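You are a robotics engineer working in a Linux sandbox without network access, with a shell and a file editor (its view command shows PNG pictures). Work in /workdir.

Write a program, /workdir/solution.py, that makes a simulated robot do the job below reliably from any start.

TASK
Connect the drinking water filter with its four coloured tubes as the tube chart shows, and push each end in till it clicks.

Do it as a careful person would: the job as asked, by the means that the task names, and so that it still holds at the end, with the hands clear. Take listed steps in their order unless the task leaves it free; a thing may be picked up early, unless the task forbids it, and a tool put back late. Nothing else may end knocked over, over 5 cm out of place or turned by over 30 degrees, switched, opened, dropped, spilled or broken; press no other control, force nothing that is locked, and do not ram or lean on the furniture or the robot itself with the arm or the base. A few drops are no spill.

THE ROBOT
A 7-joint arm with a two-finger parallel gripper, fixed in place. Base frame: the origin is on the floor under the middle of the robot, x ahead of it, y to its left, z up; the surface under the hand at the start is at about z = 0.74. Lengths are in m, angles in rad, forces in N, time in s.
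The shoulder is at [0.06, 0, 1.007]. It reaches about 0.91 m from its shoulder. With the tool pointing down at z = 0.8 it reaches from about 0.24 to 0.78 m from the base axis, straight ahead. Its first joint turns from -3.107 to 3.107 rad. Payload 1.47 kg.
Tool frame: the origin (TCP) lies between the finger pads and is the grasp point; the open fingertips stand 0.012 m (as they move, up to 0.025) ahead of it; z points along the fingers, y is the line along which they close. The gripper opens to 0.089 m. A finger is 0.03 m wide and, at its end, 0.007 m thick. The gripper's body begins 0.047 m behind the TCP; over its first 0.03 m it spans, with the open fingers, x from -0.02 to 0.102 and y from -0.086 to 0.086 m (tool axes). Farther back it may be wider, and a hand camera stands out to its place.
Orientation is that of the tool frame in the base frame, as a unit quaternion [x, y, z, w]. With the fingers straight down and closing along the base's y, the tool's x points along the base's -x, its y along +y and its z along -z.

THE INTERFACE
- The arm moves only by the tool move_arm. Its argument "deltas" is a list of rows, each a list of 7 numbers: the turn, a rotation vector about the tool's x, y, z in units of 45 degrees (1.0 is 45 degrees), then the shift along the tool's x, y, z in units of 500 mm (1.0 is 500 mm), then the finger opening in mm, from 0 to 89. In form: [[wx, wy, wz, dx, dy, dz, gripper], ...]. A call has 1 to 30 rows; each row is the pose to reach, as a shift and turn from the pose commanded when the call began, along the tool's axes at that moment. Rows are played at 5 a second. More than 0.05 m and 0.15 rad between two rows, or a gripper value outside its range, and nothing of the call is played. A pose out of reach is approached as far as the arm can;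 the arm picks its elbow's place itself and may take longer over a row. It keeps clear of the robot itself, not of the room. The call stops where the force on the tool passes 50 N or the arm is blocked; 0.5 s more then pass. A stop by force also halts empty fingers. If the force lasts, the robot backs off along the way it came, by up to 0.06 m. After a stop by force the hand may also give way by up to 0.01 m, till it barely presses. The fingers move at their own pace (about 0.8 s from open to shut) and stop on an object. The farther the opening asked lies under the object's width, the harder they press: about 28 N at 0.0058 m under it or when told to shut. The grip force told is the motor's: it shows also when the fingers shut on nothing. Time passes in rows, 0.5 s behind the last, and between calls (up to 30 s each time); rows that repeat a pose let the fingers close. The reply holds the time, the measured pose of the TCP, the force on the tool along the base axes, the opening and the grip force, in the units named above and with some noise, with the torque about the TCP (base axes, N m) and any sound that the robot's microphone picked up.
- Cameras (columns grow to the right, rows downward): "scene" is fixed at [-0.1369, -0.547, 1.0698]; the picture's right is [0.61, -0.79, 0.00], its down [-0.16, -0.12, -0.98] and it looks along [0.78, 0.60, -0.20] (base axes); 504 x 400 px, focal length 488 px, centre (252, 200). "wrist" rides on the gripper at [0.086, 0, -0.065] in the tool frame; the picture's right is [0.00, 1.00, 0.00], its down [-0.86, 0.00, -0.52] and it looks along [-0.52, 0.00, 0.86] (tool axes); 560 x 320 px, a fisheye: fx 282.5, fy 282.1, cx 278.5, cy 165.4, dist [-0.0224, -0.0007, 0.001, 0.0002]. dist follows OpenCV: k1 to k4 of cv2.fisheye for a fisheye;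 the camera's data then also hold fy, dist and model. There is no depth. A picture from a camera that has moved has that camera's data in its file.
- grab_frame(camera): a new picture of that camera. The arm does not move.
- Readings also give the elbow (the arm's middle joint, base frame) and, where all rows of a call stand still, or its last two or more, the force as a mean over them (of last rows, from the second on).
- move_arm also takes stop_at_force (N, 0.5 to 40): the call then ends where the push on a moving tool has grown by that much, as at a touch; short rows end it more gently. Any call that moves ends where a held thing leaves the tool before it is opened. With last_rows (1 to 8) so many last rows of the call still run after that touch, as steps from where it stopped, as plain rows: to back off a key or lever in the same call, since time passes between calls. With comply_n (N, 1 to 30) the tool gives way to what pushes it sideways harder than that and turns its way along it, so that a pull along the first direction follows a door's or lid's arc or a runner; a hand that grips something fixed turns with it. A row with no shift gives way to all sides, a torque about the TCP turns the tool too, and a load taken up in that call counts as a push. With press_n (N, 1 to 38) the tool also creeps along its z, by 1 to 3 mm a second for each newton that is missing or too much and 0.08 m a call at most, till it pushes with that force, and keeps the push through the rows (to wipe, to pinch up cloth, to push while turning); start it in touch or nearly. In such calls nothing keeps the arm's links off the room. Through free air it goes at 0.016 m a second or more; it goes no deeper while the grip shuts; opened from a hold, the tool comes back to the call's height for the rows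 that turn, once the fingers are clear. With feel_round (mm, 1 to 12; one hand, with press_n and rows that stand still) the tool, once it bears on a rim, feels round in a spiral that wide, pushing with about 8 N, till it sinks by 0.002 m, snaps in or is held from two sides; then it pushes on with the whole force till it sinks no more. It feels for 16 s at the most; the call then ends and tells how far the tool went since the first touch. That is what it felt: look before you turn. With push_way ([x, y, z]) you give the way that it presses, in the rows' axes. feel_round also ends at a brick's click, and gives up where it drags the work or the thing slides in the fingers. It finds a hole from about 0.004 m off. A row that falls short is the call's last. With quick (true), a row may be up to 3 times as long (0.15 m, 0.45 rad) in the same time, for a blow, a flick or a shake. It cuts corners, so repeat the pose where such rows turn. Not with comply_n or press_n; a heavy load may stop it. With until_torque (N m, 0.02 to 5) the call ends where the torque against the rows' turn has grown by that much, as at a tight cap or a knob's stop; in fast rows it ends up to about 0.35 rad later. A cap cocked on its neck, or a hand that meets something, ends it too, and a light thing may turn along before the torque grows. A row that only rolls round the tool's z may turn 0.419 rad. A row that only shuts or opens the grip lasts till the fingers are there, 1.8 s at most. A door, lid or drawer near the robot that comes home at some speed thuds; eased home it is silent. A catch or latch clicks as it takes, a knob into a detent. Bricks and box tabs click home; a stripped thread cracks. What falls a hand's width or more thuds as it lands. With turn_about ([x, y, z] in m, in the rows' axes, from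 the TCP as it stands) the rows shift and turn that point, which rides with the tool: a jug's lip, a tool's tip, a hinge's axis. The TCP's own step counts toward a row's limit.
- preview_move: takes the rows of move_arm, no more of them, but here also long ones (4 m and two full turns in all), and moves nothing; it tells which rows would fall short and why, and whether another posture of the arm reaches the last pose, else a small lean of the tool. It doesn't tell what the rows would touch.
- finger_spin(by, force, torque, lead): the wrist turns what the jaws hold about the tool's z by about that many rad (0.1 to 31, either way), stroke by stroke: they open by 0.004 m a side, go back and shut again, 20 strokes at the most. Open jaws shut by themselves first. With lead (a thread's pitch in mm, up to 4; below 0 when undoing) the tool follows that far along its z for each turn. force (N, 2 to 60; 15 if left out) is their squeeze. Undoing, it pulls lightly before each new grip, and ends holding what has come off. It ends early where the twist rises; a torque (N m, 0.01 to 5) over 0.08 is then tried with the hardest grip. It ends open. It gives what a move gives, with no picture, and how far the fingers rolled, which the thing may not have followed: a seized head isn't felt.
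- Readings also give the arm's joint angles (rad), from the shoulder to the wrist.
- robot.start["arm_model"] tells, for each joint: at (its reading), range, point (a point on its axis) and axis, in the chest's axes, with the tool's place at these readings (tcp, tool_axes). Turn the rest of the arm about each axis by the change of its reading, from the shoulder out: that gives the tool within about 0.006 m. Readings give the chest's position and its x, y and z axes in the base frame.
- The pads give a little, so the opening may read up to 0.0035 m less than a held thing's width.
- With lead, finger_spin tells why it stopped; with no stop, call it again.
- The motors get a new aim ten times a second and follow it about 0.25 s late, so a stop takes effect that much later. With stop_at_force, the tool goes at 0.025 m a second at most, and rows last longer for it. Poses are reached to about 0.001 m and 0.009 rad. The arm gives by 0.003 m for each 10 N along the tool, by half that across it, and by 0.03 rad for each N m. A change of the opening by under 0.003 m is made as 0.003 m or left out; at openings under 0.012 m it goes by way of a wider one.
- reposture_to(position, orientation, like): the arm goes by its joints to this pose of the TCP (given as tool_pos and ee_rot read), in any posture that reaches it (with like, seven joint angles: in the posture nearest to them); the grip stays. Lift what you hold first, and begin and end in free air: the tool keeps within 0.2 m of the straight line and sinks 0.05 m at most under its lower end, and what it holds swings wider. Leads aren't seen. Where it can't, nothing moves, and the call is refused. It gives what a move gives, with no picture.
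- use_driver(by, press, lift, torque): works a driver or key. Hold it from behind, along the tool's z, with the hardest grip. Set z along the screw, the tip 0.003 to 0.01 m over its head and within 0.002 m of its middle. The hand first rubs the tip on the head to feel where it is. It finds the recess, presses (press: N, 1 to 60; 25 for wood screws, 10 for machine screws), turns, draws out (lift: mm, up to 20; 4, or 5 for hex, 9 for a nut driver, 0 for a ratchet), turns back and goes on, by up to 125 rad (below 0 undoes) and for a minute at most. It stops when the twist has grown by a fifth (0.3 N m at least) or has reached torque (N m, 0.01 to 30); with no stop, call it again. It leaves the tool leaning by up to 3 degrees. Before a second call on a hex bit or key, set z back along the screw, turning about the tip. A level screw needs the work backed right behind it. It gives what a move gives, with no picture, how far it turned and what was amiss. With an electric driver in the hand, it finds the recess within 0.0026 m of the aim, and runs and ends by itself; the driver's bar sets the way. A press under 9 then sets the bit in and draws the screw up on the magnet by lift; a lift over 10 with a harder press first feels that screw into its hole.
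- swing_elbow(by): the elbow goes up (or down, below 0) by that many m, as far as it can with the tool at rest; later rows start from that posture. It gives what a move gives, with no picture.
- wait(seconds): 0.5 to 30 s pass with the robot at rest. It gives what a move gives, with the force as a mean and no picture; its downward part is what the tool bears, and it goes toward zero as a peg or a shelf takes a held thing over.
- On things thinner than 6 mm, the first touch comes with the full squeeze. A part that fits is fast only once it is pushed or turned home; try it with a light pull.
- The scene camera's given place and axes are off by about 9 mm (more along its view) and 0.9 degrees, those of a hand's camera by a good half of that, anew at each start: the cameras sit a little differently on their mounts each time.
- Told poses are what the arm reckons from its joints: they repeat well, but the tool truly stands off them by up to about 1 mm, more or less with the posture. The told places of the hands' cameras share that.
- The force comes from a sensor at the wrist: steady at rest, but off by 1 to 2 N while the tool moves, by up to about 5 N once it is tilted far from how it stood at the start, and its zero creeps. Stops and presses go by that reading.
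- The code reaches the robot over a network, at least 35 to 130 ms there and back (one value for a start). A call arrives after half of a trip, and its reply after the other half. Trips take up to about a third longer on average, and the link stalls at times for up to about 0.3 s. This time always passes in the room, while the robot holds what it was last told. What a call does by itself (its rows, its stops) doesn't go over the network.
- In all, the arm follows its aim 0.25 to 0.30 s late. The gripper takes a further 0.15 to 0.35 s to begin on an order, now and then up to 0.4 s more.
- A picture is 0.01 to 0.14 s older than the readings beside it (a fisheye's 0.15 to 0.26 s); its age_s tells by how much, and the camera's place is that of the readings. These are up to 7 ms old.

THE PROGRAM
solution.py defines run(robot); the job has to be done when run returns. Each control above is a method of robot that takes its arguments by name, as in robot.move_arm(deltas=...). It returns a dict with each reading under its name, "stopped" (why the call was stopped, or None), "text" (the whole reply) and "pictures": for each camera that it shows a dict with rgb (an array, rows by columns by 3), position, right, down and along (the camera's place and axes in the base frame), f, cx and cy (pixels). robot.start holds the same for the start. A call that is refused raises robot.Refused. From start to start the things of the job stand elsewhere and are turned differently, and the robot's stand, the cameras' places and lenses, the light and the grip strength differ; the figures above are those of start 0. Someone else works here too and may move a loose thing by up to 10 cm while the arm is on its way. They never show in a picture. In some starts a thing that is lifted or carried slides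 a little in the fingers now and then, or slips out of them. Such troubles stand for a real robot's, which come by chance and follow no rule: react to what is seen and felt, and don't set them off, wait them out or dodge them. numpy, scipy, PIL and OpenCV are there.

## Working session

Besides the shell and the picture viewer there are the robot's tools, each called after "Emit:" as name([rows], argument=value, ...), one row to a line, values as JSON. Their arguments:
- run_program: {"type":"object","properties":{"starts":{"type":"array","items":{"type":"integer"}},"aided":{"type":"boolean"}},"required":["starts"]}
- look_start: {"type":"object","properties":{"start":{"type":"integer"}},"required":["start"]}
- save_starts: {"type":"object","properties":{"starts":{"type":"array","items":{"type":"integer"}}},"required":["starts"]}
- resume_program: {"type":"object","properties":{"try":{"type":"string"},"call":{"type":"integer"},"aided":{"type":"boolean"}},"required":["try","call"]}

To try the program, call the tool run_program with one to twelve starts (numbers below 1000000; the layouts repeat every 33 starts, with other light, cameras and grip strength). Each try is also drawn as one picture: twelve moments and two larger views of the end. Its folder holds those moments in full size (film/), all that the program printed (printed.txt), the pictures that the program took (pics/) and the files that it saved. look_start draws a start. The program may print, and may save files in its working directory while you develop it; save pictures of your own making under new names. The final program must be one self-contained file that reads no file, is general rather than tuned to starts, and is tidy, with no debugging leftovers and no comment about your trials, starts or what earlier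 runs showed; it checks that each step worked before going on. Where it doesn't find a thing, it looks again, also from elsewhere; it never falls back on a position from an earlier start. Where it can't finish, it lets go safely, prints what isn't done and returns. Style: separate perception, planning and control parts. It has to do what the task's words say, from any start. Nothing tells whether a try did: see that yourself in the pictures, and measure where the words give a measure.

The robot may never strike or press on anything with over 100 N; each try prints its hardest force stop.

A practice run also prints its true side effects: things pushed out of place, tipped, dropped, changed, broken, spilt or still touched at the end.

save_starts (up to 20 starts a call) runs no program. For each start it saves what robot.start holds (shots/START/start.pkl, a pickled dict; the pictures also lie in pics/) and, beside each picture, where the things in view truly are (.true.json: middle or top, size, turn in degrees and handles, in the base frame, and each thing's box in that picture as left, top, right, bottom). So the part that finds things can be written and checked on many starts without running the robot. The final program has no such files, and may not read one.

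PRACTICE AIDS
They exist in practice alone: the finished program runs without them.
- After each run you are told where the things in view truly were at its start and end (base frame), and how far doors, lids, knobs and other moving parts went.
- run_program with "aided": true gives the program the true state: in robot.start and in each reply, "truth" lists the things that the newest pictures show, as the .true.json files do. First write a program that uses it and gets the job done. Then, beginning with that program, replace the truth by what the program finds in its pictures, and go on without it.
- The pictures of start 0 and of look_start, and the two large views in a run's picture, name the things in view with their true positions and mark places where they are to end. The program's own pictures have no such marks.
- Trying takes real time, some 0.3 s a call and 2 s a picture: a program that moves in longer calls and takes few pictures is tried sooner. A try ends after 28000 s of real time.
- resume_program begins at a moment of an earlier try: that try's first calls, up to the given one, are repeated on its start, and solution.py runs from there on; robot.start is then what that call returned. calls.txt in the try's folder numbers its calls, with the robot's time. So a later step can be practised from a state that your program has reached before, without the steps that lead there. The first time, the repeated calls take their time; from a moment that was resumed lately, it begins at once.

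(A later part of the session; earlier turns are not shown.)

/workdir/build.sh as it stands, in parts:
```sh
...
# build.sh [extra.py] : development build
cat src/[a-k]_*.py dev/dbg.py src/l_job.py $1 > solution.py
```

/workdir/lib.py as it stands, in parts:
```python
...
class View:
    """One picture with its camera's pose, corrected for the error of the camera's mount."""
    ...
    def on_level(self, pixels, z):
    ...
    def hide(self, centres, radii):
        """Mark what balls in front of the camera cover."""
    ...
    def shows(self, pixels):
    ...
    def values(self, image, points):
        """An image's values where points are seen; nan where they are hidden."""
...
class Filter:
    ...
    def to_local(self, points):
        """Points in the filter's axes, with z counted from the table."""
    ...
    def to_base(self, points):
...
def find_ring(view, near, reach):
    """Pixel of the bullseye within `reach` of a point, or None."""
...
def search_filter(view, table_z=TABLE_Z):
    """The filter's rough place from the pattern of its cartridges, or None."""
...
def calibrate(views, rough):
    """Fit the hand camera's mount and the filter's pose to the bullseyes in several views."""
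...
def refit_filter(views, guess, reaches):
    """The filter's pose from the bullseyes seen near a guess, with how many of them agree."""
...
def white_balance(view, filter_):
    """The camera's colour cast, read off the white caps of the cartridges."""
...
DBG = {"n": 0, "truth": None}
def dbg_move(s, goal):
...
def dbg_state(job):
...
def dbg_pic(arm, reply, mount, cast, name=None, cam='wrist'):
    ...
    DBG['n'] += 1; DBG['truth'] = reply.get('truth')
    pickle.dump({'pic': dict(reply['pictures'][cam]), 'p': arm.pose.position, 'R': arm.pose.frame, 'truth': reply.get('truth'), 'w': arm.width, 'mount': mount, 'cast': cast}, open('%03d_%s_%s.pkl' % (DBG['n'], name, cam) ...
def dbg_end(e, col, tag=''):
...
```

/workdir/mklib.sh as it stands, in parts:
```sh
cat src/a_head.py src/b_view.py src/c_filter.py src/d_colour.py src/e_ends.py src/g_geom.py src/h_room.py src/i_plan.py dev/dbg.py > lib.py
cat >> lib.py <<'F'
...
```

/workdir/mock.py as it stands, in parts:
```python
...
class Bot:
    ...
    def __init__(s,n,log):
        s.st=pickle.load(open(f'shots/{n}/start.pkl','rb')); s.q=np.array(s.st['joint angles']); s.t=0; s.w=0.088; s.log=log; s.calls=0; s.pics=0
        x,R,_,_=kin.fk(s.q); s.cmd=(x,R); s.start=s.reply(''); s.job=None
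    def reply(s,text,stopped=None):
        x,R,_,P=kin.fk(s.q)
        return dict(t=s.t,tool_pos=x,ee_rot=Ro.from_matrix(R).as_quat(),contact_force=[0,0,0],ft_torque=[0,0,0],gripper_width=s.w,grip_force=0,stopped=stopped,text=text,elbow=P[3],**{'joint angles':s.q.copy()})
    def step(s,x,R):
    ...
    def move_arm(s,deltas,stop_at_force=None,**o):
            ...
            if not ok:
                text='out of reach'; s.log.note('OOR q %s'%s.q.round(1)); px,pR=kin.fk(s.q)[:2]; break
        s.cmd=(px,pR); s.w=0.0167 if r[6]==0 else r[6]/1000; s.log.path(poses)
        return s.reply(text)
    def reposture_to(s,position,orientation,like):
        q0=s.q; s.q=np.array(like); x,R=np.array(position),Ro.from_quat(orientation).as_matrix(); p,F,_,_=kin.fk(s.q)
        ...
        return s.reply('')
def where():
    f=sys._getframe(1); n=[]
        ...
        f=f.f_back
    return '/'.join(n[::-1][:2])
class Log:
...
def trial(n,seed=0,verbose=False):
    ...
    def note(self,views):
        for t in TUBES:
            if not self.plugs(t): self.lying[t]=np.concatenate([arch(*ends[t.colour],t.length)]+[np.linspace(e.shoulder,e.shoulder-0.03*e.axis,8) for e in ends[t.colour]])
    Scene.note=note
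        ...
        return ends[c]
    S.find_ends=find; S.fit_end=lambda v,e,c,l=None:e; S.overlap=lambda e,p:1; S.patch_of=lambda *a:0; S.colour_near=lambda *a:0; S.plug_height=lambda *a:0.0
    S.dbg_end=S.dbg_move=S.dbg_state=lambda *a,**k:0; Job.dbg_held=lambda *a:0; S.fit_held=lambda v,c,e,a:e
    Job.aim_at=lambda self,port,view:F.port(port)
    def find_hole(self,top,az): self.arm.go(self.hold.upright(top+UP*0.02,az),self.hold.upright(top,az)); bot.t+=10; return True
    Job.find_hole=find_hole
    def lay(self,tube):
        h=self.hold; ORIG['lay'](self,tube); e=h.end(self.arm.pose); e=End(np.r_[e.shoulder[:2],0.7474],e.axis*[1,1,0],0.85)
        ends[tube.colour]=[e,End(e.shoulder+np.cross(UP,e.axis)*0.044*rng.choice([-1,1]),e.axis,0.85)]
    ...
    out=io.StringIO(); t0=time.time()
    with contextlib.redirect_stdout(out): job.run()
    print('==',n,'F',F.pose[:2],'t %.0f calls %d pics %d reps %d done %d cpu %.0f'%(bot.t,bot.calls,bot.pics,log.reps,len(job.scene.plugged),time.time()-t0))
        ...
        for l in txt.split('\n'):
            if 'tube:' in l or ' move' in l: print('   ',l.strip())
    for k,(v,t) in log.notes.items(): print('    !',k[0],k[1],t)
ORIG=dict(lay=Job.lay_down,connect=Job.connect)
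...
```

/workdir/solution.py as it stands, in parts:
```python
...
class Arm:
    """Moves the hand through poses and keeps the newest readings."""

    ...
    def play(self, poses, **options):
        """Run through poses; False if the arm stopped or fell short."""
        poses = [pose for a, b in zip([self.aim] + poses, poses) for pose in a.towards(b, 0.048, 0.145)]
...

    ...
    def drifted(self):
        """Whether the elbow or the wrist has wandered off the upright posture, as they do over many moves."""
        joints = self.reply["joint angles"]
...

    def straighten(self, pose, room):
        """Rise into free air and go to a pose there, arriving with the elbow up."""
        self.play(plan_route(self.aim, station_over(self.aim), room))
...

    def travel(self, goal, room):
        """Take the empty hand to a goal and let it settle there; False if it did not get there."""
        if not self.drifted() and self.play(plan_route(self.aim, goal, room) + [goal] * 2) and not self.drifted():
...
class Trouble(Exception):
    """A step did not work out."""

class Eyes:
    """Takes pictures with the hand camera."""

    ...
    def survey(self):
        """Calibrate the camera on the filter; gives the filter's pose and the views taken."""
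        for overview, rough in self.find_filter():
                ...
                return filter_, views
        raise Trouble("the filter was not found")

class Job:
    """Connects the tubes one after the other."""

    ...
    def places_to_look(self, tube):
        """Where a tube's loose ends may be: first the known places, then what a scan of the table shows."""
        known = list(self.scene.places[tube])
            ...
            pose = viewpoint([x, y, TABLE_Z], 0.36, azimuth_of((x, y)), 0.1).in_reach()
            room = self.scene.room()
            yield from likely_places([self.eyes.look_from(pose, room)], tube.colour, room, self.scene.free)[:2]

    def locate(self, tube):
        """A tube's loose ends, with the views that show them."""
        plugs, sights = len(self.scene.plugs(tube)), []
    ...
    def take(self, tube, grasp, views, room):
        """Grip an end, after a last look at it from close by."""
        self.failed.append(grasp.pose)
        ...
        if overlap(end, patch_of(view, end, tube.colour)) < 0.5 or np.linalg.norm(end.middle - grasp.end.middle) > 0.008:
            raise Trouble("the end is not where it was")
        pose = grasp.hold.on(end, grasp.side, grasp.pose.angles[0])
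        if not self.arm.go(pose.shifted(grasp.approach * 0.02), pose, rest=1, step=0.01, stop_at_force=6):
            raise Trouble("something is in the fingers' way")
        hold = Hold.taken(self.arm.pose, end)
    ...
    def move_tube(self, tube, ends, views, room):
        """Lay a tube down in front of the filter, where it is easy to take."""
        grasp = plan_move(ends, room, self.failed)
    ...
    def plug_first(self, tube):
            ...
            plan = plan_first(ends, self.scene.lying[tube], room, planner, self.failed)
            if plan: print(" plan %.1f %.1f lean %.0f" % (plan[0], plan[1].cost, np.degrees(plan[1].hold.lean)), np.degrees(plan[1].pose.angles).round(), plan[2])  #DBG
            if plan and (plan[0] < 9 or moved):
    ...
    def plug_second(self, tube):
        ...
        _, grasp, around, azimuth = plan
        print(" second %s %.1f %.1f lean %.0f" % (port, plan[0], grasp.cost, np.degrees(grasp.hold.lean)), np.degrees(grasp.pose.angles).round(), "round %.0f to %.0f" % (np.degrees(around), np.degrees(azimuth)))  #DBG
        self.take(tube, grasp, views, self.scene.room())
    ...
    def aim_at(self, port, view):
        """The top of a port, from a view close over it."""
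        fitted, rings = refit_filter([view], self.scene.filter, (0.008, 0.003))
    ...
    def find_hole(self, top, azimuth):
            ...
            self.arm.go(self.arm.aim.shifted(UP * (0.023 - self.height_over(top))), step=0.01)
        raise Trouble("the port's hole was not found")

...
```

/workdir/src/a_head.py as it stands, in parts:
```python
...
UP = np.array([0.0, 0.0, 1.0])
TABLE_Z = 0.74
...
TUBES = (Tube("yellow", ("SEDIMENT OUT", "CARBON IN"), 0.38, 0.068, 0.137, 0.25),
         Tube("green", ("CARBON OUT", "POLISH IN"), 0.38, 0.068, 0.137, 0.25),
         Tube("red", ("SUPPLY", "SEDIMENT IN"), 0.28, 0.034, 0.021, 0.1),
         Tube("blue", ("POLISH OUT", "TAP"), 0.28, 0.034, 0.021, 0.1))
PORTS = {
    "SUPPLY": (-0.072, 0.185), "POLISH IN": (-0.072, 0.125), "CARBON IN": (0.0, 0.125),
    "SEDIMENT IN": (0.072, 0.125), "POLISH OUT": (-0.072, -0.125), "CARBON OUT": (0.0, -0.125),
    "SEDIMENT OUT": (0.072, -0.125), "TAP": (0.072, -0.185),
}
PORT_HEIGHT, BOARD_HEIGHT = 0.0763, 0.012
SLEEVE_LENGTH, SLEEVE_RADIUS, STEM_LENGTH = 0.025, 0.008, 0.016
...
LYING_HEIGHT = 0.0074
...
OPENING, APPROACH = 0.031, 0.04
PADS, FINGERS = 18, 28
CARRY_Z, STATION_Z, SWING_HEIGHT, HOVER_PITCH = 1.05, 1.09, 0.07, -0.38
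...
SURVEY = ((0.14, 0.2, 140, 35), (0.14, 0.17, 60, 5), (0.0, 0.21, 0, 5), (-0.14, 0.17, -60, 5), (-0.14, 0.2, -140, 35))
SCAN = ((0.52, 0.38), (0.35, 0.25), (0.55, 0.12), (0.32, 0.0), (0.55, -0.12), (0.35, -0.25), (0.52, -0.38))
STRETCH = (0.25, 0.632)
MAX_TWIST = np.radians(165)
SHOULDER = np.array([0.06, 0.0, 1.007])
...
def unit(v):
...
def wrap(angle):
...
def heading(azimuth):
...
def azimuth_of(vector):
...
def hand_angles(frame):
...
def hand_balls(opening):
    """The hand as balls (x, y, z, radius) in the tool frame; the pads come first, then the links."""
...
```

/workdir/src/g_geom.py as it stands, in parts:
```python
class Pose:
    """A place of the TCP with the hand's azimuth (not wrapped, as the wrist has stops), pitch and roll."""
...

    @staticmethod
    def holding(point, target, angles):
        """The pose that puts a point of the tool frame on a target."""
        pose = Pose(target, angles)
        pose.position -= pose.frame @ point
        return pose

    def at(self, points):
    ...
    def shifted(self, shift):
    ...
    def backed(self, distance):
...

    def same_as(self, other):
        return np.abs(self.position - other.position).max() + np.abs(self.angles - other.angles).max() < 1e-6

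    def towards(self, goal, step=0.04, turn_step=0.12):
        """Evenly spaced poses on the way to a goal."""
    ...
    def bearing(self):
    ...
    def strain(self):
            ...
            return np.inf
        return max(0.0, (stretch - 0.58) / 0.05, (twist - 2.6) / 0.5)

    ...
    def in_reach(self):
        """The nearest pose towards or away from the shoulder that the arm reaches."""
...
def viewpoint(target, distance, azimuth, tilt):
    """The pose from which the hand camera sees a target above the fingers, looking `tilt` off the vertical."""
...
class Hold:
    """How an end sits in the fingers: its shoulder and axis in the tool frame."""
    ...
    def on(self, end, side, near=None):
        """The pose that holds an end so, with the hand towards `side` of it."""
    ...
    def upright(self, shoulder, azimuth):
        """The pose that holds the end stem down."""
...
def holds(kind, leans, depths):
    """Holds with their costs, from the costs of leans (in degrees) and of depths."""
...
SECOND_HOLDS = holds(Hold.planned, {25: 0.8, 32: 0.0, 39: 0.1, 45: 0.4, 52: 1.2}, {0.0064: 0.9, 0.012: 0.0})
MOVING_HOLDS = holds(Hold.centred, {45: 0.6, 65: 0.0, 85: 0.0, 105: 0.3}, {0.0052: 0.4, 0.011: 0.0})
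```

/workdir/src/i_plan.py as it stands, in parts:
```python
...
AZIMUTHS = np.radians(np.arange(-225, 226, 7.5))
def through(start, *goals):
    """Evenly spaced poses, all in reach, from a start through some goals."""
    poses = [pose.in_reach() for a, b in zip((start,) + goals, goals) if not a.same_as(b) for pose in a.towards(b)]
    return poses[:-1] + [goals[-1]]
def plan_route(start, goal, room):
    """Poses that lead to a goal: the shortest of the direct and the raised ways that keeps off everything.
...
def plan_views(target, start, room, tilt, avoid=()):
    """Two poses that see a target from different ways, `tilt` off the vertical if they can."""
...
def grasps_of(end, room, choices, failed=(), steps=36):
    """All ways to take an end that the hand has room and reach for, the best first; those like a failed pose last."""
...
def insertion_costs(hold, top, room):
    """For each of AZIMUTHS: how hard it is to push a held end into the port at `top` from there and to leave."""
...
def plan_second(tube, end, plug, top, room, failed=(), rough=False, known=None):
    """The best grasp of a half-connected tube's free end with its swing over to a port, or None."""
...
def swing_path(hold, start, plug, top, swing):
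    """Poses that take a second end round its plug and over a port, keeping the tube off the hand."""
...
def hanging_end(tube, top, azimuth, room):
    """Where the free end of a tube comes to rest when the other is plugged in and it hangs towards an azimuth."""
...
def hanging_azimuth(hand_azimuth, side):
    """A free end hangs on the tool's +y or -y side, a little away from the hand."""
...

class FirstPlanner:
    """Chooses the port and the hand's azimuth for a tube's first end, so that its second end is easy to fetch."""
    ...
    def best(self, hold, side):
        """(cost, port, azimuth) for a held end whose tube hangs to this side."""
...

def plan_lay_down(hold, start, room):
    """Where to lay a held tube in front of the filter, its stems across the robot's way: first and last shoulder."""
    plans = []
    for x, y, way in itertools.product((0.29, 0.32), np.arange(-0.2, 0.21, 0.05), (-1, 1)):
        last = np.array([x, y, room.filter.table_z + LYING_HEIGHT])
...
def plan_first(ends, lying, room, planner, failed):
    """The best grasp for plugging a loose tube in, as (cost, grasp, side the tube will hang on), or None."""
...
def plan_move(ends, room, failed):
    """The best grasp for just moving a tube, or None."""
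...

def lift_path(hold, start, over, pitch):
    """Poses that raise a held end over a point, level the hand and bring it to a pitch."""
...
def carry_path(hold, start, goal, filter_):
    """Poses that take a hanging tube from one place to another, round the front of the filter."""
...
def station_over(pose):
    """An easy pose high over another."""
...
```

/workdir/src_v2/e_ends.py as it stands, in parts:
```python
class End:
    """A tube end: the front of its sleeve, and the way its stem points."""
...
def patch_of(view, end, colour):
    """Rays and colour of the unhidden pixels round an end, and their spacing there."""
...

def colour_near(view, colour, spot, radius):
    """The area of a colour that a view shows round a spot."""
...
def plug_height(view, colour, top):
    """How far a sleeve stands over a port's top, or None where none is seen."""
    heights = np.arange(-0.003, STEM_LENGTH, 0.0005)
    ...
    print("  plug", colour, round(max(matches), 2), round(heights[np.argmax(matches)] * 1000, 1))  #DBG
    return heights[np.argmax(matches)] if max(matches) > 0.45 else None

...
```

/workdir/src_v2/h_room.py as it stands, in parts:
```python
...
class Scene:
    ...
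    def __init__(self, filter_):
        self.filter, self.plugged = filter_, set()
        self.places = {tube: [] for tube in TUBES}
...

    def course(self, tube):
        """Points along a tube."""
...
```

```bash
cd /workdir && cat > src/k_arm.py <<'E'

class Arm:
    """Moves the hand through poses and keeps the newest readings."""

    def __init__(self, robot):
        self.robot, self.clicks = robot, 0
        self.opening = min(robot.start["gripper_width"], 0.089)
        if robot.start["grip_force"] > 10: self.opening = 0.0  #DBG
        self._read(robot.start, azimuth_of(robot.start["tool_pos"] - SHOULDER) - robot.start["joint angles"][6])
        self.aim = self.pose

    def _read(self, reply, azimuth):
        self.reply = reply
        self.clicks += any(line.startswith("heard") and ("snap" in line or "click" in line) for line in reply["text"].splitlines())
        self.width, self.force = reply["gripper_width"], np.array(reply["contact_force"], float)
        self.pose = Pose(reply["tool_pos"], hand_angles(Rotation.from_quat(reply["ee_rot"]).as_matrix()))
        self.pose.angles[0] = azimuth + wrap(self.pose.angles[0] - azimuth)

    def _rows(self, poses):
        return [[*map(float, Rotation.from_matrix(self.aim.frame.T @ pose.frame).as_rotvec() / (np.pi / 4)),
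                 *map(float, (pose.position - self.aim.position) @ self.aim.frame / 0.5), self.opening * 1000]
                for pose in poses]

    def play(self, poses, **options):
        """Run through poses; False if the arm stopped or fell short."""
        poses = [pose for a, b in zip([self.aim] + poses, poses) for pose in a.towards(b, 0.048, 0.145)]
        for first in range(0, len(poses), 30):
            part = poses[first:first + 30]
            self._read(self.robot.move_arm(deltas=self._rows(part), **options), part[len(part) // 2].angles[0])
            dbg_move(self, part[-1])  #DBG
            if self.reply["stopped"] or "out of reach" in self.reply["text"] or "press_n" in options:
                self.aim = self.pose
                return False
            self.aim = part[-1]
        return True

    def go(self, *goals, rest=0, step=0.04, **options):
        poses = [self.aim]
        for goal in goals:
            poses += poses[-1].towards(goal, step)
        return self.play(poses[1:] + poses[-1:] * rest, **options)

    def grip(self, opening):
        self.opening = opening
        self.play([self.aim] * 4)

    def drifted(self):
        """Whether the elbow or the wrist has wandered off the upright posture, as they do over many moves."""
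        joints = self.reply["joint angles"]
        return abs(joints[2]) > 0.9 or abs(joints[4]) > 1.7 or abs(joints[6] + self.aim.angles[0] - self.aim.bearing()) > 1.7

    def straighten(self, pose, room):
        """Rise into free air and go to a pose there, arriving with the elbow up."""
        self.play(plan_route(self.aim, station_over(self.aim), room))
        if self.pose.position[2] < STATION_Z - 0.06:
            self.go(self.aim.shifted(UP * (STATION_Z - self.aim.position[2])).in_reach())
        like = [pose.bearing(), 0.0, 0.0, 1.8, 0.0, 1.3, pose.bearing() - pose.angles[0]]
        try:
            reply = self.robot.reposture_to(position=pose.position.tolist(), like=[float(angle) for angle in like],
                                            orientation=Rotation.from_matrix(pose.frame).as_quat().tolist())
        except self.robot.Refused as refusal:
            print("The arm keeps its posture:", refusal)
            return
        self._read(reply, pose.angles[0])
        print("   reposture")  #DBG
        dbg_move(self, pose)  #DBG
        self.aim = self.pose if reply["stopped"] else pose

    def travel(self, goal, room):
        """Take the empty hand to a goal and let it settle there; False if it did not get there."""
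        if not self.drifted() and self.play(plan_route(self.aim, goal, room) + [goal] * 2) and not self.drifted():
            return True
        self.straighten(station_over(goal), room)
        return self.play(plan_route(self.aim, goal, room) + [goal] * 2)

    def picture(self):
        reply = self.robot.grab_frame(camera="wrist")
        self._read(reply, self.pose.angles[0])
        return reply["pictures"]["wrist"]

E
cat > src/l_job.py <<'E'

class Trouble(Exception):
    """A step did not work out."""


class Eyes:
    """Takes pictures with the hand camera."""

    def __init__(self, arm):
        self.arm, self.mount, self.cast = arm, np.zeros(6), np.ones(3)

    def look(self):
        view = View(self.arm.picture(), self.mount, self.cast)
        dbg_pic(self.arm, self.arm.reply, self.mount, self.cast)  #DBG
        fingers = hand_balls(self.arm.width)[:FINGERS]
        view.hide(self.arm.pose.at(fingers[:, :3]), fingers[:, 3])
        return view

    def look_from(self, pose, room=None):
        if room:
            self.arm.travel(pose, room)
        else:
            self.arm.play(through(self.arm.aim, pose) + [pose] * 2)
        return self.look()

    def overviews(self, room=None):
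        """Views from high over the places where the filter may stand."""
        for x, y in ((0.6, 0.03), (0.55, 0.2), (0.55, -0.15), (0.45, 0.0)):
            azimuth = np.copysign(2.45, self.arm.aim.angles[0])
            yield self.look_from(viewpoint([x, y, TABLE_Z + PORT_HEIGHT], 0.34, azimuth, 0.26).in_reach(), room)

    def survey(self):
        """Calibrate the camera on the filter; gives the filter's pose and the views taken."""
        for overview in self.overviews():
            rough = search_filter(overview)
            if rough is None:
                continue
            way, views = np.sign(self.arm.aim.angles[0]), [overview]
            for y, distance, azimuth, tilt in SURVEY:
                target = rough.to_base([0.0, way * y, PORT_HEIGHT])
                views.append(self.look_from(viewpoint(target, distance, way * np.radians(azimuth), np.radians(tilt)).in_reach()))
            fitted = calibrate(views, rough)
            if fitted:
                self.mount, filter_ = fitted
                self.cast = white_balance(views[3], filter_)
                for view in views:
                    view.cast = self.cast
                return filter_, views
        raise Trouble("the filter was not found")

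    def follow_filter(self, scene):
        """Find the filter again, in case it has been moved."""
        for view in self.overviews(scene.room()):
            rough = search_filter(view, scene.filter.table_z)
            fits = [refit_filter([view], guess, (0.015, 0.006, 0.003)) for guess in (scene.filter, rough) if guess]
            fitted, rings = max(fits, key=lambda fit: fit[1])
            print(" follow", [(f.pose.round(3), n) for f, n in fits])  #DBG
            if rings >= 2:
                return scene.move_filter(fitted)
            if rough:
                return scene.move_filter(rough) if np.linalg.norm(rough.pose[:2] - scene.filter.pose[:2]) > 0.015 else None


class Hand:
    """Grips, carries and pushes in tube ends."""

    def __init__(self, arm):
        self.arm, self.hold, self.width, self.trail = arm, None, 0.0, []

    def end(self):
        return self.hold.end(self.arm.pose)

    def close_on(self, end, pose, approach, widths):
        if not self.arm.go(pose.shifted(approach * 0.02), pose, rest=1, step=0.01, stop_at_force=6):
            raise Trouble("something is in the fingers' way")
        hold = Hold.taken(self.arm.pose, end)
        self.arm.grip(0.0)
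        if not widths[0] < self.arm.width < widths[1]:
            raise Trouble("the fingers have not caught it")
        self.hold, self.width, self.trail = hold, self.arm.width, [pose]

    def open(self):
        if self.arm.opening < OPENING:
            self.arm.grip(OPENING)
        self.hold = None

    def check(self):
        if self.arm.width < self.width - 0.004 or "left the tool" in self.arm.reply["text"]:
            self.hold = None
            raise Trouble("it slipped out of the fingers")

    def carry(self, poses, **options):
        done = self.arm.play(poses, **options)
        self.trail += poses if done else poses[:np.argmin([pose.distance(self.arm.pose) for pose in poses])]
        self.check()
        if not done:
            raise Trouble("it is caught on the way")

    def put_back(self):
        """Return what is held to where it was taken, and draw back."""
        if self.hold:
            way = [self.arm.aim] + self.trail[::-1]
            low = next(i for i, pose in enumerate(way) if pose.distance(way[-1]) < 0.15)
            if self.arm.play(way[1:low]):
                self.arm.play(way[low:], stop_at_force=6)
        self.open()
        self.arm.go(self.arm.aim.backed(0.07).in_reach(), stop_at_force=4)

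    def height_over(self, top):
        print("   h", ((self.end().shoulder - top) * 1000).round(1))  #DBG
        return self.end().shoulder[2] - top[2]

    def find_hole(self, top, azimuth):
        """Set the stem into a port's hole."""
        for offset in (0.0, 0.007, -0.007):
            above = self.hold.upright(top + offset * heading(azimuth) + UP * (STEM_LENGTH + 0.007), azimuth)
            self.carry(self.arm.aim.towards(above, 0.02) + [above])
            touched = not self.arm.go(above.shifted(-UP * 0.021), step=0.002, stop_at_force=3)
            self.check()
            if touched and not self.arm.clicks and self.height_over(top) > 0.0135:
                self.arm.play([self.arm.aim] * 3, press_n=13, feel_round=6, push_way=(-self.arm.aim.frame[2]).tolist())
            if self.arm.clicks or touched and 0.0025 < self.height_over(top) <= 0.0135:
                return
            self.arm.go(self.arm.aim.shifted(UP * (0.023 - self.height_over(top))), step=0.01)
        raise Trouble("the port's hole was not found")

    def push(self, top, lowest, limit):
        """Push down in steps till the click, a height or a force, and ease off."""
        step = max(self.height_over(top) - lowest, 0.004)
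        for _ in range(8):
            moved = self.arm.go(self.arm.aim.shifted(self.arm.force * [1, 1, 0] * 0.0001 - UP * step), step=0.0025, rest=1)
            step = 0.004
            if self.arm.clicks or not moved or self.height_over(top) < lowest or self.arm.force[2] > limit:
                break
        self.arm.go(self.arm.pose)

    def press_home(self, top, azimuth, lean):
        """Push on the back of a sleeve with the fingers close round the tube, which takes more force than a grip."""
        hold = Hold.pressing(lean)
        above = hold.upright(top + UP * (SLEEVE_LENGTH + STEM_LENGTH + 0.003), azimuth)
        self.arm.go(above, rest=1, step=0.01)
        self.arm.grip(0.01)
        self.hold = hold
        if not self.arm.go(above.shifted(-UP * 0.022), step=0.002, stop_at_force=3):
            self.push(top, SLEEVE_LENGTH - 0.001, 39)
        self.open()

    def insert(self, top, azimuth):
        lean, self.arm.clicks = self.hold.lean, 0
        self.find_hole(top, azimuth)
        if not self.arm.clicks:
            self.push(top, 0.002, 26)
        self.open()
        if not self.arm.clicks:
            self.press_home(top, azimuth, lean)


class Job:
    """Connects the tubes one after the other."""

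    def __init__(self, robot):
        self.arm = Arm(robot)
        self.eyes, self.hand = Eyes(self.arm), Hand(self.arm)
        self.scene, self.failed = None, []

    def run(self):
        self.arm.opening = OPENING
        filter_, views = self.eyes.survey()
        self.scene = Scene(filter_)
        self.scene.note(views)
        for tube in TUBES:
            self.scene.places[tube] = likely_places(views, tube.colour, self.scene.room(), self.scene.free)[:2]
        self.connect_all()

    def connect_all(self):
        for _ in range(ROUNDS):
            for tube in TUBES:
                self.connect(tube)
            self.inspect()
            if not self.undone():
                break

    def undone(self):
        home = self.scene.plugged - self.scene.proud if self.scene else ()
        return [f"{tube.colour} tube in {port}" for tube in TUBES for port in tube.ports if port not in home]

    def park(self):
        self.hand.open()
        if self.scene:
            self.arm.travel(station_over(self.arm.aim), self.scene.room())

    def connect(self, tube):
        """Do whatever a tube still needs; after trouble, look again and go on from what is found."""
        for _ in range(ATTEMPTS):
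            try:
                dbg_state(self)  #DBG
                for port in self.scene.proud.intersection(tube.ports):
                    self.press_again(tube, port)
                if not self.scene.plugs(tube):
                    self.plug_first(tube)
                    dbg_state(self)  #DBG
                if len(self.scene.plugs(tube)) == 1:
                    self.plug_second(tube)
                return
            except Trouble as trouble:
                print(f"The {tube.colour} tube: {trouble}.")
                if self.hand.trail and not self.hand.hold:
                    self.scene.places[tube] = [[*self.arm.pose.position[:2], TABLE_Z + 0.02]] + self.scene.places[tube][:1]
                self.hand.put_back()
                self.hand.trail = []
                self.eyes.follow_filter(self.scene)

    def places_to_look(self, tube):
        """Where a tube's loose ends may be: first the known places, then what a scan of the table shows."""
        known = list(np.array(self.scene.places[tube]))
        for plug in self.scene.plugs(tube):
            known = [self.scene.hanging[tube].middle] * 2 + [plug.shoulder + 0.07 * heading(a) - 0.02 * UP for a in (0, 3.1, 1.6, 4.7)]
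        yield from known
        last = known[0][:2] if known else self.arm.aim.position[:2]
        for x, y in sorted(SCAN, key=lambda place: np.linalg.norm(place - last)):
            pose = viewpoint([x, y, TABLE_Z], 0.36, azimuth_of((x, y)), 0.1).in_reach()
            room = self.scene.room()
            yield from likely_places([self.eyes.look_from(pose, room)], tube.colour, room, self.scene.free)[:2]

    def locate(self, tube):
        """A tube's loose ends, with the views that show them."""
        plugs, sights = len(self.scene.plugs(tube)), []
        for place in self.places_to_look(tube):
            room = self.scene.room()
            views = [self.eyes.look_from(pose, room) for pose in plan_views(place, self.arm.aim, room, 0.85 if plugs else 0.35, sights[-4:])]
            if not views:
                continue
            sights += [unit(view.place - place) for view in views]
            self.scene.note(views)
            ends = find_ends(views, tube.colour, self.scene.free)[:2 - plugs]
            for end in ends: dbg_end(end, tube.colour, "found")  #DBG
            if ends:
                levels = [room.floor(end.middle) + LYING_HEIGHT for end in ends]
                return [fit_end(views, end, tube.colour, level) if lies_flat(end, level) else end
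                        for end, level in zip(ends, levels)], views
        return [], []

    def take(self, tube, grasp, views, room):
        """Grip an end, after a last look at it from close by."""
        self.failed.append(grasp.pose)
        view = self.eyes.look_from(grasp.pose.shifted(grasp.approach * APPROACH), room)
        end, level = grasp.end, room.floor(grasp.end.middle) + LYING_HEIGHT
        end = fit_end([view], end, tube.colour, level) if lies_flat(end, level) else fit_end(views + [view], end, tube.colour)
        dbg_end(end, tube.colour, "take")  #DBG
        if overlap(end, patch_of(view, end, tube.colour)) < 0.5 or np.linalg.norm(end.middle - grasp.end.middle) > 0.008:
            raise Trouble("the end is not where it was")
        self.hand.close_on(end, grasp.hold.on(end, grasp.side, grasp.pose.angles[0]), grasp.approach, SLEEVE_WIDTHS)
        self.dbg_held(tube)  #DBG

    def take_piece(self, grasp, room):
        """Grip a lying tube somewhere between its ends, with the fingertips just over the table."""
        self.failed.append(grasp.pose)
        if not self.arm.travel(grasp.pose.shifted(grasp.approach * APPROACH), room):
            raise Trouble("it is out of reach")
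        self.hand.close_on(grasp.end, grasp.pose.shifted(-UP * 0.0015), grasp.approach, TUBE_WIDTHS)

    def dbg_held(self, tube, view=None):  #DBG
        view = view or self.eyes.look()  #DBG
        dbg_end(self.hand.end(), tube.colour, "held")  #DBG
        fit_held(view, tube.colour, self.hand.end(), self.arm.pose.frame @ self.hand.hold.back)  #DBG

    def lift(self, tube, pitch):
        end = self.hand.end()
        over = end.middle - 0.06 * end.axis
        over[2] = CARRY_Z
        path = lift_path(self.hand.hold, self.arm.aim, over, pitch)
        self.scene.lying[tube] = np.zeros((0, 3))
        self.hand.carry(path + path[-1:] * 2, stop_at_force=5)

    def move_tube(self, tube, ends, views, room):
        """Lay a tube down in front of the filter, where it is easy to take."""
        grasp = plan_move(ends, room, self.failed)
        piece = None if grasp and grasp.cost < 4 else plan_piece(self.scene.lying[tube], room.adding(ends), self.failed)
        print(" move", [g and (round(g.cost, 1), round(np.degrees(g.hold.lean)), np.degrees(g.pose.angles).round(), g.pose.position.round(3)) for g in (grasp, piece)])  #DBG
        if piece and (grasp is None or piece.cost + 2 < grasp.cost):
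            self.take_piece(piece, room)
        elif grasp:
            self.take(tube, grasp, views, room)
        else:
            raise Trouble("no part of it can be taken")
        self.lift(tube, 0.0)
        self.lay_down(tube, room)

    def lay_down(self, tube, room):
        hold = self.hand.hold
        first, last = plan_lay_down(self.arm.aim, room)
        angles = [azimuth_of(last - first), np.pi / 2 - hold.lean]
        print(" lay", first, last)  #DBG
        above = Pose.holding(hold.shoulder, [*first[:2], CARRY_Z], [angles[0], 0.0])
        low, down = (Pose.holding(hold.shoulder, last + UP * height, angles) for height in (0.02, 0.0015))
        self.hand.carry(carry_path(hold, self.arm.aim, above, self.scene.filter))
        self.hand.carry([pose.in_reach() for pose in above.towards(low, 0.025)])
        self.arm.go(down, step=0.005, stop_at_force=4)
        self.hand.open()
        self.hand.trail = []
        self.arm.go(self.arm.aim.shifted(UP * 0.06))
        self.scene.places[tube] = [last - 0.02 * heading(angles[0])]

    def plug_first(self, tube):
        for moves in range(3):
            ends, views = self.locate(tube)
            if ends:
                self.scene.places[tube] = [np.mean([end.middle for end in ends], axis=0)]
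            room = self.scene.room(without=tube)
            planner = FirstPlanner(tube, room)
            plan = plan_first(ends, self.scene.lying[tube], room, planner, self.failed)
            if plan: print(" plan %.1f %.1f lean %.0f" % (plan[0], plan[1].cost, np.degrees(plan[1].hold.lean)), np.degrees(plan[1].pose.angles).round(), plan[2])  #DBG
            if plan and plan[0] < 9 + 10 * moves:
                break
            self.move_tube(tube, ends, views, room)
        else:
            raise Trouble("no end lies well enough to be taken")
        _, grasp, side = plan
        self.take(tube, grasp, views, room)
        self.lift(tube, HOVER_PITCH)
        view = self.eyes.look()
        self.dbg_held(tube, view)  #DBG
        side = hanging_side(view, tube, self.hand.end(), self.arm.pose.angles[0], room) or side
        _, port, azimuth = planner.best(self.hand.hold, side)
        print(" first", port, round(np.degrees(azimuth)), side)  #DBG
        hover = Pose.holding(self.hand.hold.shoulder, self.scene.filter.port(port) + UP * 0.12, [azimuth, HOVER_PITCH])
        self.hand.carry(carry_path(self.hand.hold, self.arm.aim, hover, self.scene.filter) + [hover] * 3)
        self.scene.hanging[tube] = hanging_end(tube, self.scene.filter.port(port), hanging_azimuth(azimuth, side), room)
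        self.insert(tube, port, azimuth)

    def plug_second(self, tube):
        ends, views = self.locate(tube)
        if not ends:
            raise Trouble("its free end was not found")
        (plug,), (port,) = self.scene.plugs(tube), set(tube.ports) - self.scene.plugged
        self.scene.hanging[tube], top = ends[0], self.scene.filter.port(port)
        swing = plan_second(tube, ends[0], plug, top, self.scene.room(without=tube), self.failed)
        if swing is None:
            raise Trouble("its free end cannot be reached")
        print(" second %s %.1f %.1f lean %.0f" % (port, swing.cost, swing.grasp.cost, np.degrees(swing.grasp.hold.lean)), np.degrees(swing.grasp.pose.angles).round(), "round %.0f to %.0f" % (np.degrees(swing.around), np.degrees(swing.azimuth)))  #DBG
        self.take(tube, swing.grasp, views, self.scene.room())
        path = through(self.arm.aim, *swing_path(self.hand.hold, self.arm.aim, plug, top, swing))
        self.hand.carry(path + path[-1:] * 3, stop_at_force=5)
        self.insert(tube, port, swing.azimuth)

    def aim_at(self, port, view):
        """The top of a port, from a view close over it."""
        fitted, rings = refit_filter([view], self.scene.filter, (0.008, 0.003))
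        pixel = find_ring(view, fitted.port(port), 0.003)
        print(" aim", rings, ((fitted.pose - self.scene.filter.pose) * 1000).round(1), pixel is not None and ((view.on_level(pixel, fitted.pose[2]) - self.scene.filter.port(port)) * 1000).round(1))  #DBG
        if pixel is None and rings < 2:
            raise Trouble("its port is not where it was")
        if rings >= 3:
            self.scene.move_filter(fitted)
        return fitted.port(port) if pixel is None else view.on_level(pixel, fitted.pose[2])

    def insert(self, tube, port, azimuth):
        view = self.eyes.look()
        self.dbg_held(tube, view)  #DBG
        top = self.aim_at(port, view)
        self.hand.insert(top, azimuth)
        self.confirm(tube, port, top)
        self.failed.clear()

    def press_again(self, tube, port):
        top, room, hold = self.scene.filter.port(port), self.scene.room(without=tube), Hold.pressing(0.6)
        azimuth = AZIMUTHS[np.argmin(insertion_costs(hold, top + UP * SLEEVE_LENGTH, room) + self.scene.crowding(tube, top))]
        self.arm.travel(hold.upright(top + UP * 0.04, azimuth).backed(0.08).in_reach(), self.scene.room())
        self.arm.clicks = 0
        self.hand.press_home(top, azimuth, hold.lean)
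        self.confirm(tube, port, top)

    def confirm(self, tube, port, top):
        """Draw back from a port and make sure that the end sits in it."""
        self.hand.trail = []
        self.arm.go(self.arm.aim.backed(0.1).in_reach(), rest=1, stop_at_force=4)
        height = plug_height(self.eyes.look(), tube.colour, top)
        print(" PLUGGED", tube.colour, port, self.arm.clicks, height)  #DBG
        dbg_end(End(top, -UP), tube.colour, "plug")  #DBG
        self.scene.record(port, 0.0 if self.arm.clicks else height)
        if port not in self.scene.plugged - self.scene.proud:
            self.scene.places[tube] = [top - UP * 0.05]
            raise Trouble(f"it has not clicked home in {port}")

    def inspect(self):
        """Look at the plugs from both ends of the filter, and take back those that are not home."""
        for side in (1, -1) if self.arm.aim.position[1] > self.scene.filter.pose[1] else (-1, 1):
            room, sights = self.scene.room(), []
            heights = {(tube, port): [] for tube in TUBES for port in tube.ports
                       if port in self.scene.plugged and PORTS[port][1] * side > 0}
            for pose in inspection_views(self.scene.filter, side):
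                if all(seen and min(seen) < HOME_HEIGHT for seen in heights.values()):
                    break
                view = self.eyes.look_from(pose, room)
                for (tube, port), seen in heights.items():
                    seen += filter(np.isfinite, [plug_height(view, tube.colour, self.scene.filter.port(port))])
            print(" inspect", {port: np.round(seen, 4) for (_, port), seen in heights.items()})  #DBG
            for (tube, port), seen in heights.items():
                self.scene.record(port, min(seen, default=np.inf))


def run(robot):
    job = Job(robot)
    try:
        job.run()
    except (Trouble, robot.Refused) as trouble:
        print(f"Stopping: {trouble}.")
        job.hand.put_back()
    job.park()
    print("Not done: " + ", ".join(job.undone()) if job.undone() else "All eight ends are home.")
E
python3 - <<'E'
def sub(f,a,b):
    s=open(f).read(); assert s.count(a)==1,(f,a,s.count(a)); open(f,'w').write(s.replace(a,b))
sub('src/a_head.py','STRETCH = (0.25, 0.632)','STRETCH = (0.16, 0.632)\nSLEEVE_WIDTHS, TUBE_WIDTHS = (0.0125, 0.0195), (0.002, 0.009)\nHOME_HEIGHT = 0.0028\nROUNDS, ATTEMPTS = 3, 3')
sub('src/g_geom.py','return max(0.0, (stretch - 0.58) / 0.05, (twist - 2.6) / 0.5)','return max(0.0, (stretch - 0.58) / 0.05, (0.24 - stretch) / 0.08, (twist - 2.6) / 0.5)')
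sub('src/g_geom.py','''    def same_as(self, other):
        return np.abs(self.position - other.position).max() + np.abs(self.angles - other.angles).max() < 1e-6
''','''    def distance(self, other):
        return np.linalg.norm(self.position - other.position) + 0.1 * np.linalg.norm(self.angles - other.angles)
''')
sub('src/i_plan.py','if not a.same_as(b)','if a.distance(b) > 1e-6')
sub('src/g_geom.py','''    @staticmethod
    def taken(''','''    @staticmethod
    def pressing(lean):
        """The "shoulder" is the place of the fingertips that bears on a sleeve's back."""
        return Hold([0.011, 0.0, 0.025], max(lean, 0.5))

    @staticmethod
    def taken(''')
sub('src/g_geom.py','''{0.0052: 0.4, 0.011: 0.0})
''','''{0.0052: 0.4, 0.011: 0.0})
PIECE_HOLDS = holds(Hold.centred, {70: 0.5, 90: 0.0}, {0.0052: 0.0})
''')
sub('src/e_ends.py','''or None where none is seen."""''','''infinite where none is seen."""''')
sub('src/e_ends.py','if max(matches) > 0.45 else None','if max(matches) > 0.45 else np.inf')
sub('src/e_ends.py','''def colour_near(''','''def straight_pieces(points, level):
    """Straight pieces of a lying tube, each as a sleeve in its place would lie."""
    pieces = []
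    for centre in best_apart(points, np.zeros(len(points)), 0.02, 30):
        near = points[np.linalg.norm(points - centre, axis=1) < 0.02, :2]
        if len(near) > 10:
            spreads, axes = np.linalg.eigh(np.cov(near.T))
            middle, axis = np.append(near.mean(0), level), np.append(axes[:, 1], 0.0)
            if spreads[0] < 0.0032 ** 2 and spreads[1] > 0.009 ** 2:
                pieces += [End(middle + way * axis * SLEEVE_LENGTH / 2, way * axis) for way in (1, -1)]
    return pieces


def colour_near(''')
sub('src/h_room.py','''self.filter, self.plugged = filter_, set()''','''self.filter, self.plugged, self.proud = filter_, set(), set()''')
sub('src/h_room.py','''    def course(self, tube):''','''    def record(self, port, height):
        """Keep how high a sleeve stands in a port: home, proud of it, or not there at all."""
        self.plugged = self.plugged | {port} if np.isfinite(height) else self.plugged - {port}
        self.proud = self.proud | {port} if HOME_HEIGHT < height < np.inf else self.proud - {port}

    def move_filter(self, filter_):
        for tube, end in self.hanging.items():
            self.hanging[tube] = End(filter_.to_base(self.filter.to_local(end.shoulder)), filter_.axes @ self.filter.axes.T @ end.axis)
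        self.filter = filter_

    def crowding(self, tube, top):
        """For each of AZIMUTHS: how much a plugged tube leads towards a hand at its port."""
        return 3 * np.maximum(-np.cos(AZIMUTHS - azimuth_of(top - self.course(tube).mean(0))), 0) * 0 + 3 * np.maximum(np.cos(AZIMUTHS - azimuth_of(self.course(tube).mean(0) - top)), 0)

    def course(self, tube):''')
sub('src/h_room.py','''3 * np.maximum(-np.cos(AZIMUTHS - azimuth_of(top - self.course(tube).mean(0))), 0) * 0 + 3 * np.maximum(np.cos(AZIMUTHS - azimuth_of(self.course(tube).mean(0) - top)), 0)''','''3 * np.maximum(np.cos(AZIMUTHS - azimuth_of(self.course(tube).mean(0) - top)), 0)''')
sub('src/i_plan.py','''def plan_lay_down(hold, start, room):''','''def plan_lay_down(start, room):''')
sub('src/i_plan.py','''itertools.product((0.29, 0.32),''','''itertools.product((0.3, 0.33, 0.36),''')
sub('src/i_plan.py','''class FirstPlanner:''','''def hanging_side(view, tube, end, azimuth, room):
    """On which side of the hand a view shows the free end of a held tube: 1, -1, or 0 if it is unclear."""
    areas = [colour_near(view, tube.colour, hanging_end(tube, end.shoulder, hanging_azimuth(azimuth, side), room).middle, 0.04)
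             for side in (1, -1)]
    print(" areas", np.round(np.array(areas) * 1e6))  #DBG
    return int(np.sign(areas[0] - areas[1])) if max(areas) > 3 * min(areas) + 6e-5 else 0


class FirstPlanner:''')
sub('src/i_plan.py','''def lift_path(''','''def plan_piece(points, room, failed):
    """The best grasp of a lying tube between its ends, or None."""
    pieces = straight_pieces(points, room.filter.table_z + LYING_HEIGHT)
    return min((grasp for piece in pieces for grasp in grasps_of(piece, room, PIECE_HOLDS, failed, 1)),
               key=lambda grasp: grasp.cost, default=None)


def inspection_views(filter_, side):
    """Poses that show the plugs at one end of the filter."""
    target = filter_.to_base([0.0, side * 0.14, PORT_HEIGHT + 0.01])
    return [viewpoint(target, 0.25, filter_.pose[3] + side * np.radians(azimuth), 0.85).in_reach() for azimuth in (115, 75, 145)]


def lift_path(''')
s=open('src/l_job.py').read(); s=s.replace("room, sights = self.scene.room(), []\n","room = self.scene.room()\n"); open('src/l_job.py','w').write(s)
m=open('mock.py').read()
m=m.replace("S.plug_height=lambda *a:0.0","S.plug_height=lambda *a:0.0; S.refit_filter=lambda v,g,r:(F,5); S.search_filter=lambda v,z=0:F")
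m=m.replace("def find_hole(self,top,az): self.arm.go(self.hold.upright(top+UP*0.02,az),self.hold.upright(top,az)); bot.t+=10; return True\n    Job.find_hole=find_hole","def find_hole(self,top,az): self.arm.go(self.hold.upright(top+UP*0.02,az),self.hold.upright(top,az)); bot.t+=10; self.arm.clicks=1\n    Hand.find_hole=find_hole")
m=m.replace("def lay(self,tube):\n        h=self.hold; ORIG['lay'](self,tube);","def lay(self,tube,room):\n        h=self.hand.hold; ORIG['lay'](self,tube,room);")
m=m.replace("with contextlib.redirect_stdout(out): job.run()","with contextlib.redirect_stdout(out): job.run(); job.park()")
m=m.replace("s.w=0.0167 if r[6]==0 else","s.w=(0.006 if 'piece' in where(9) else 0.0167 if s.w>0.02 else s.w) if r[6]==0 else").replace("def where():","def where(k=2):").replace("n[::-1][:2]","n[::-1][:k]")
m=m.replace("self.lying[t]=np.concatenate([arch(*ends[t.colour],t.length)]+","self.lying[t]=np.concatenate([arch(*ends[t.colour],t.length)+rng.normal(size=3)*[.001,.001,0] for _ in range(4)]+")
m=m.replace("'tube:' in l","'tube:' in l")
open('mock.py','w').write(m)
E
sh build.sh && sh mklib.sh; (python3 mock.py q 0 1 2 3 4 7 8 9 10 11 12 14 15 16 > /tmp/m1.txt 2>&1 &) ; python3 mock.py q 17 20 21 22 23 24 26 29 30 31 32 > /tmp/m2.txt 2>&1; sleep 30; cat /tmp/m1.txt /tmp/m2.txt | grep -v "move \[.*None\]" | cut -c1-210
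```

```text
== 0 F [0.552 0.044] t 594 calls 142 pics 61 reps 5 done 8 cpu 10
== 1 F [ 0.593 -0.001] t 517 calls 118 pics 58 reps 1 done 8 cpu 9
    ! green plug_second/take soft -3 ball 9
== 2 F [0.546 0.051] t 538 calls 122 pics 55 reps 5 done 8 cpu 8
== 3 F [0.552 0.047] t 506 calls 114 pics 55 reps 3 done 8 cpu 9
== 4 F [0.549 0.005] t 473 calls 101 pics 52 reps 3 done 8 cpu 8
== 7 F [0.618 0.11 ] t 542 calls 123 pics 58 reps 3 done 8 cpu 10
    ! green plug_first/lift limit q7
    ! red plug_second/insert soft -3 ball 27
== 8 F [0.611 0.091] t 604 calls 146 pics 61 reps 7 done 8 cpu 11
    ! green plug_second/take limit q5
== 9 F [ 0.561 -0.002] t 544 calls 128 pics 58 reps 4 done 8 cpu 9
== 10 F [0.629 0.112] t 595 calls 136 pics 60 reps 2 done 8 cpu 10
    r  move [None, (np.float64(1.4), 70, array([44., 20.,  0.]), array([ 0.692, -0.298,  0.771]))]
    ! red plug_first/insert soft -35 ball 31
    ! red plug_second/locate soft -11 ball 35
== 11 F [0.542 0.008] t 519 calls 112 pics 52 reps 6 done 8 cpu 7
== 12 F [ 0.674 -0.049] t 519 calls 115 pics 55 reps 4 done 8 cpu 8
== 14 F [ 0.593 -0.004] t 505 calls 113 pics 55 reps 3 done 8 cpu 8
== 15 F [0.623 0.046] t 568 calls 130 pics 57 reps 4 done 8 cpu 9
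    move [(np.float64(6.7), 65, array([-164.,   25.,   -0.]), array([ 0.567, -0.226,  0.771])), (np.float64(0.7), 90, array([-166.,   -0.,   -0.]), array([ 0.643, -0.206,  0.767]))]
    ! red plug_second/insert soft -7 ball 27
== 16 F [ 0.593 -0.052] t 471 calls 98 pics 52 reps 2 done 8 cpu 7
    ! yellow plug_first/take limit q7
    ! yellow plug_first/lift limit q7
    ! green plug_first/insert limit q1
== 17 F [0.539 0.004] t 621 calls 145 pics 61 reps 5 done 8 cpu 10
== 20 F [0.586 0.001] t 489 calls 110 pics 54 reps 3 done 8 cpu 8
    b  move [None, (np.float64(0.8), 90, array([23., -0.,  0.]), array([0.625, 0.34 , 0.767]))]
== 21 F [ 0.567 -0.01 ] t 553 calls 124 pics 58 reps 2 done 8 cpu 10
== 22 F [ 0.61  -0.054] t 533 calls 120 pics 55 reps 6 done 8 cpu 8
    ! red plug_second/insert soft -11 ball 27
== 23 F [ 0.582 -0.051] t 554 calls 127 pics 58 reps 3 done 8 cpu 10
== 24 F [0.57  0.002] t 562 calls 129 pics 58 reps 4 done 8 cpu 8
== 26 F [0.657 0.049] t 561 calls 130 pics 58 reps 5 done 8 cpu 9
== 29 F [0.637 0.011] t 605 calls 140 pics 61 reps 5 done 8 cpu 10
    move [(np.float64(7.4), 105, array([-193.,  -15.,    0.]), array([ 0.628, -0.301,  0.77 ])), (np.float64(1.1), 70, array([-13.,  20.,  -0.]), array([ 0.712, -0.323,  0.771]))]
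    The green tube: it is caught on the way.
    ! green plug_second limit q6
    ! green plug_second OOR q [ 2.8 -1.2 -2.4  0.1  2.8 -1.6 -1.8]
    ! green put_back limit q6
    ! green put_back OOR q [ 2.7 -1.2 -2.4  0.5  2.9 -1.6 -1.7]
    ! green follow_filter/overviews limit q6
    ! green follow_filter/overviews OOR q [ 2.8 -0.5 -2.8  1.   3.  -1.6 -1.6]
== 30 F [0.546 0.039] t 492 calls 108 pics 55 reps 2 done 8 cpu 8
    ! green plug_first/move_tube limit q7
== 31 F [ 0.595 -0.012] t 532 calls 124 pics 58 reps 3 done 8 cpu 9
== 32 F [ 0.548 -0.004] t 592 calls 137 pics 61 reps 3 done 8 cpu 10
```

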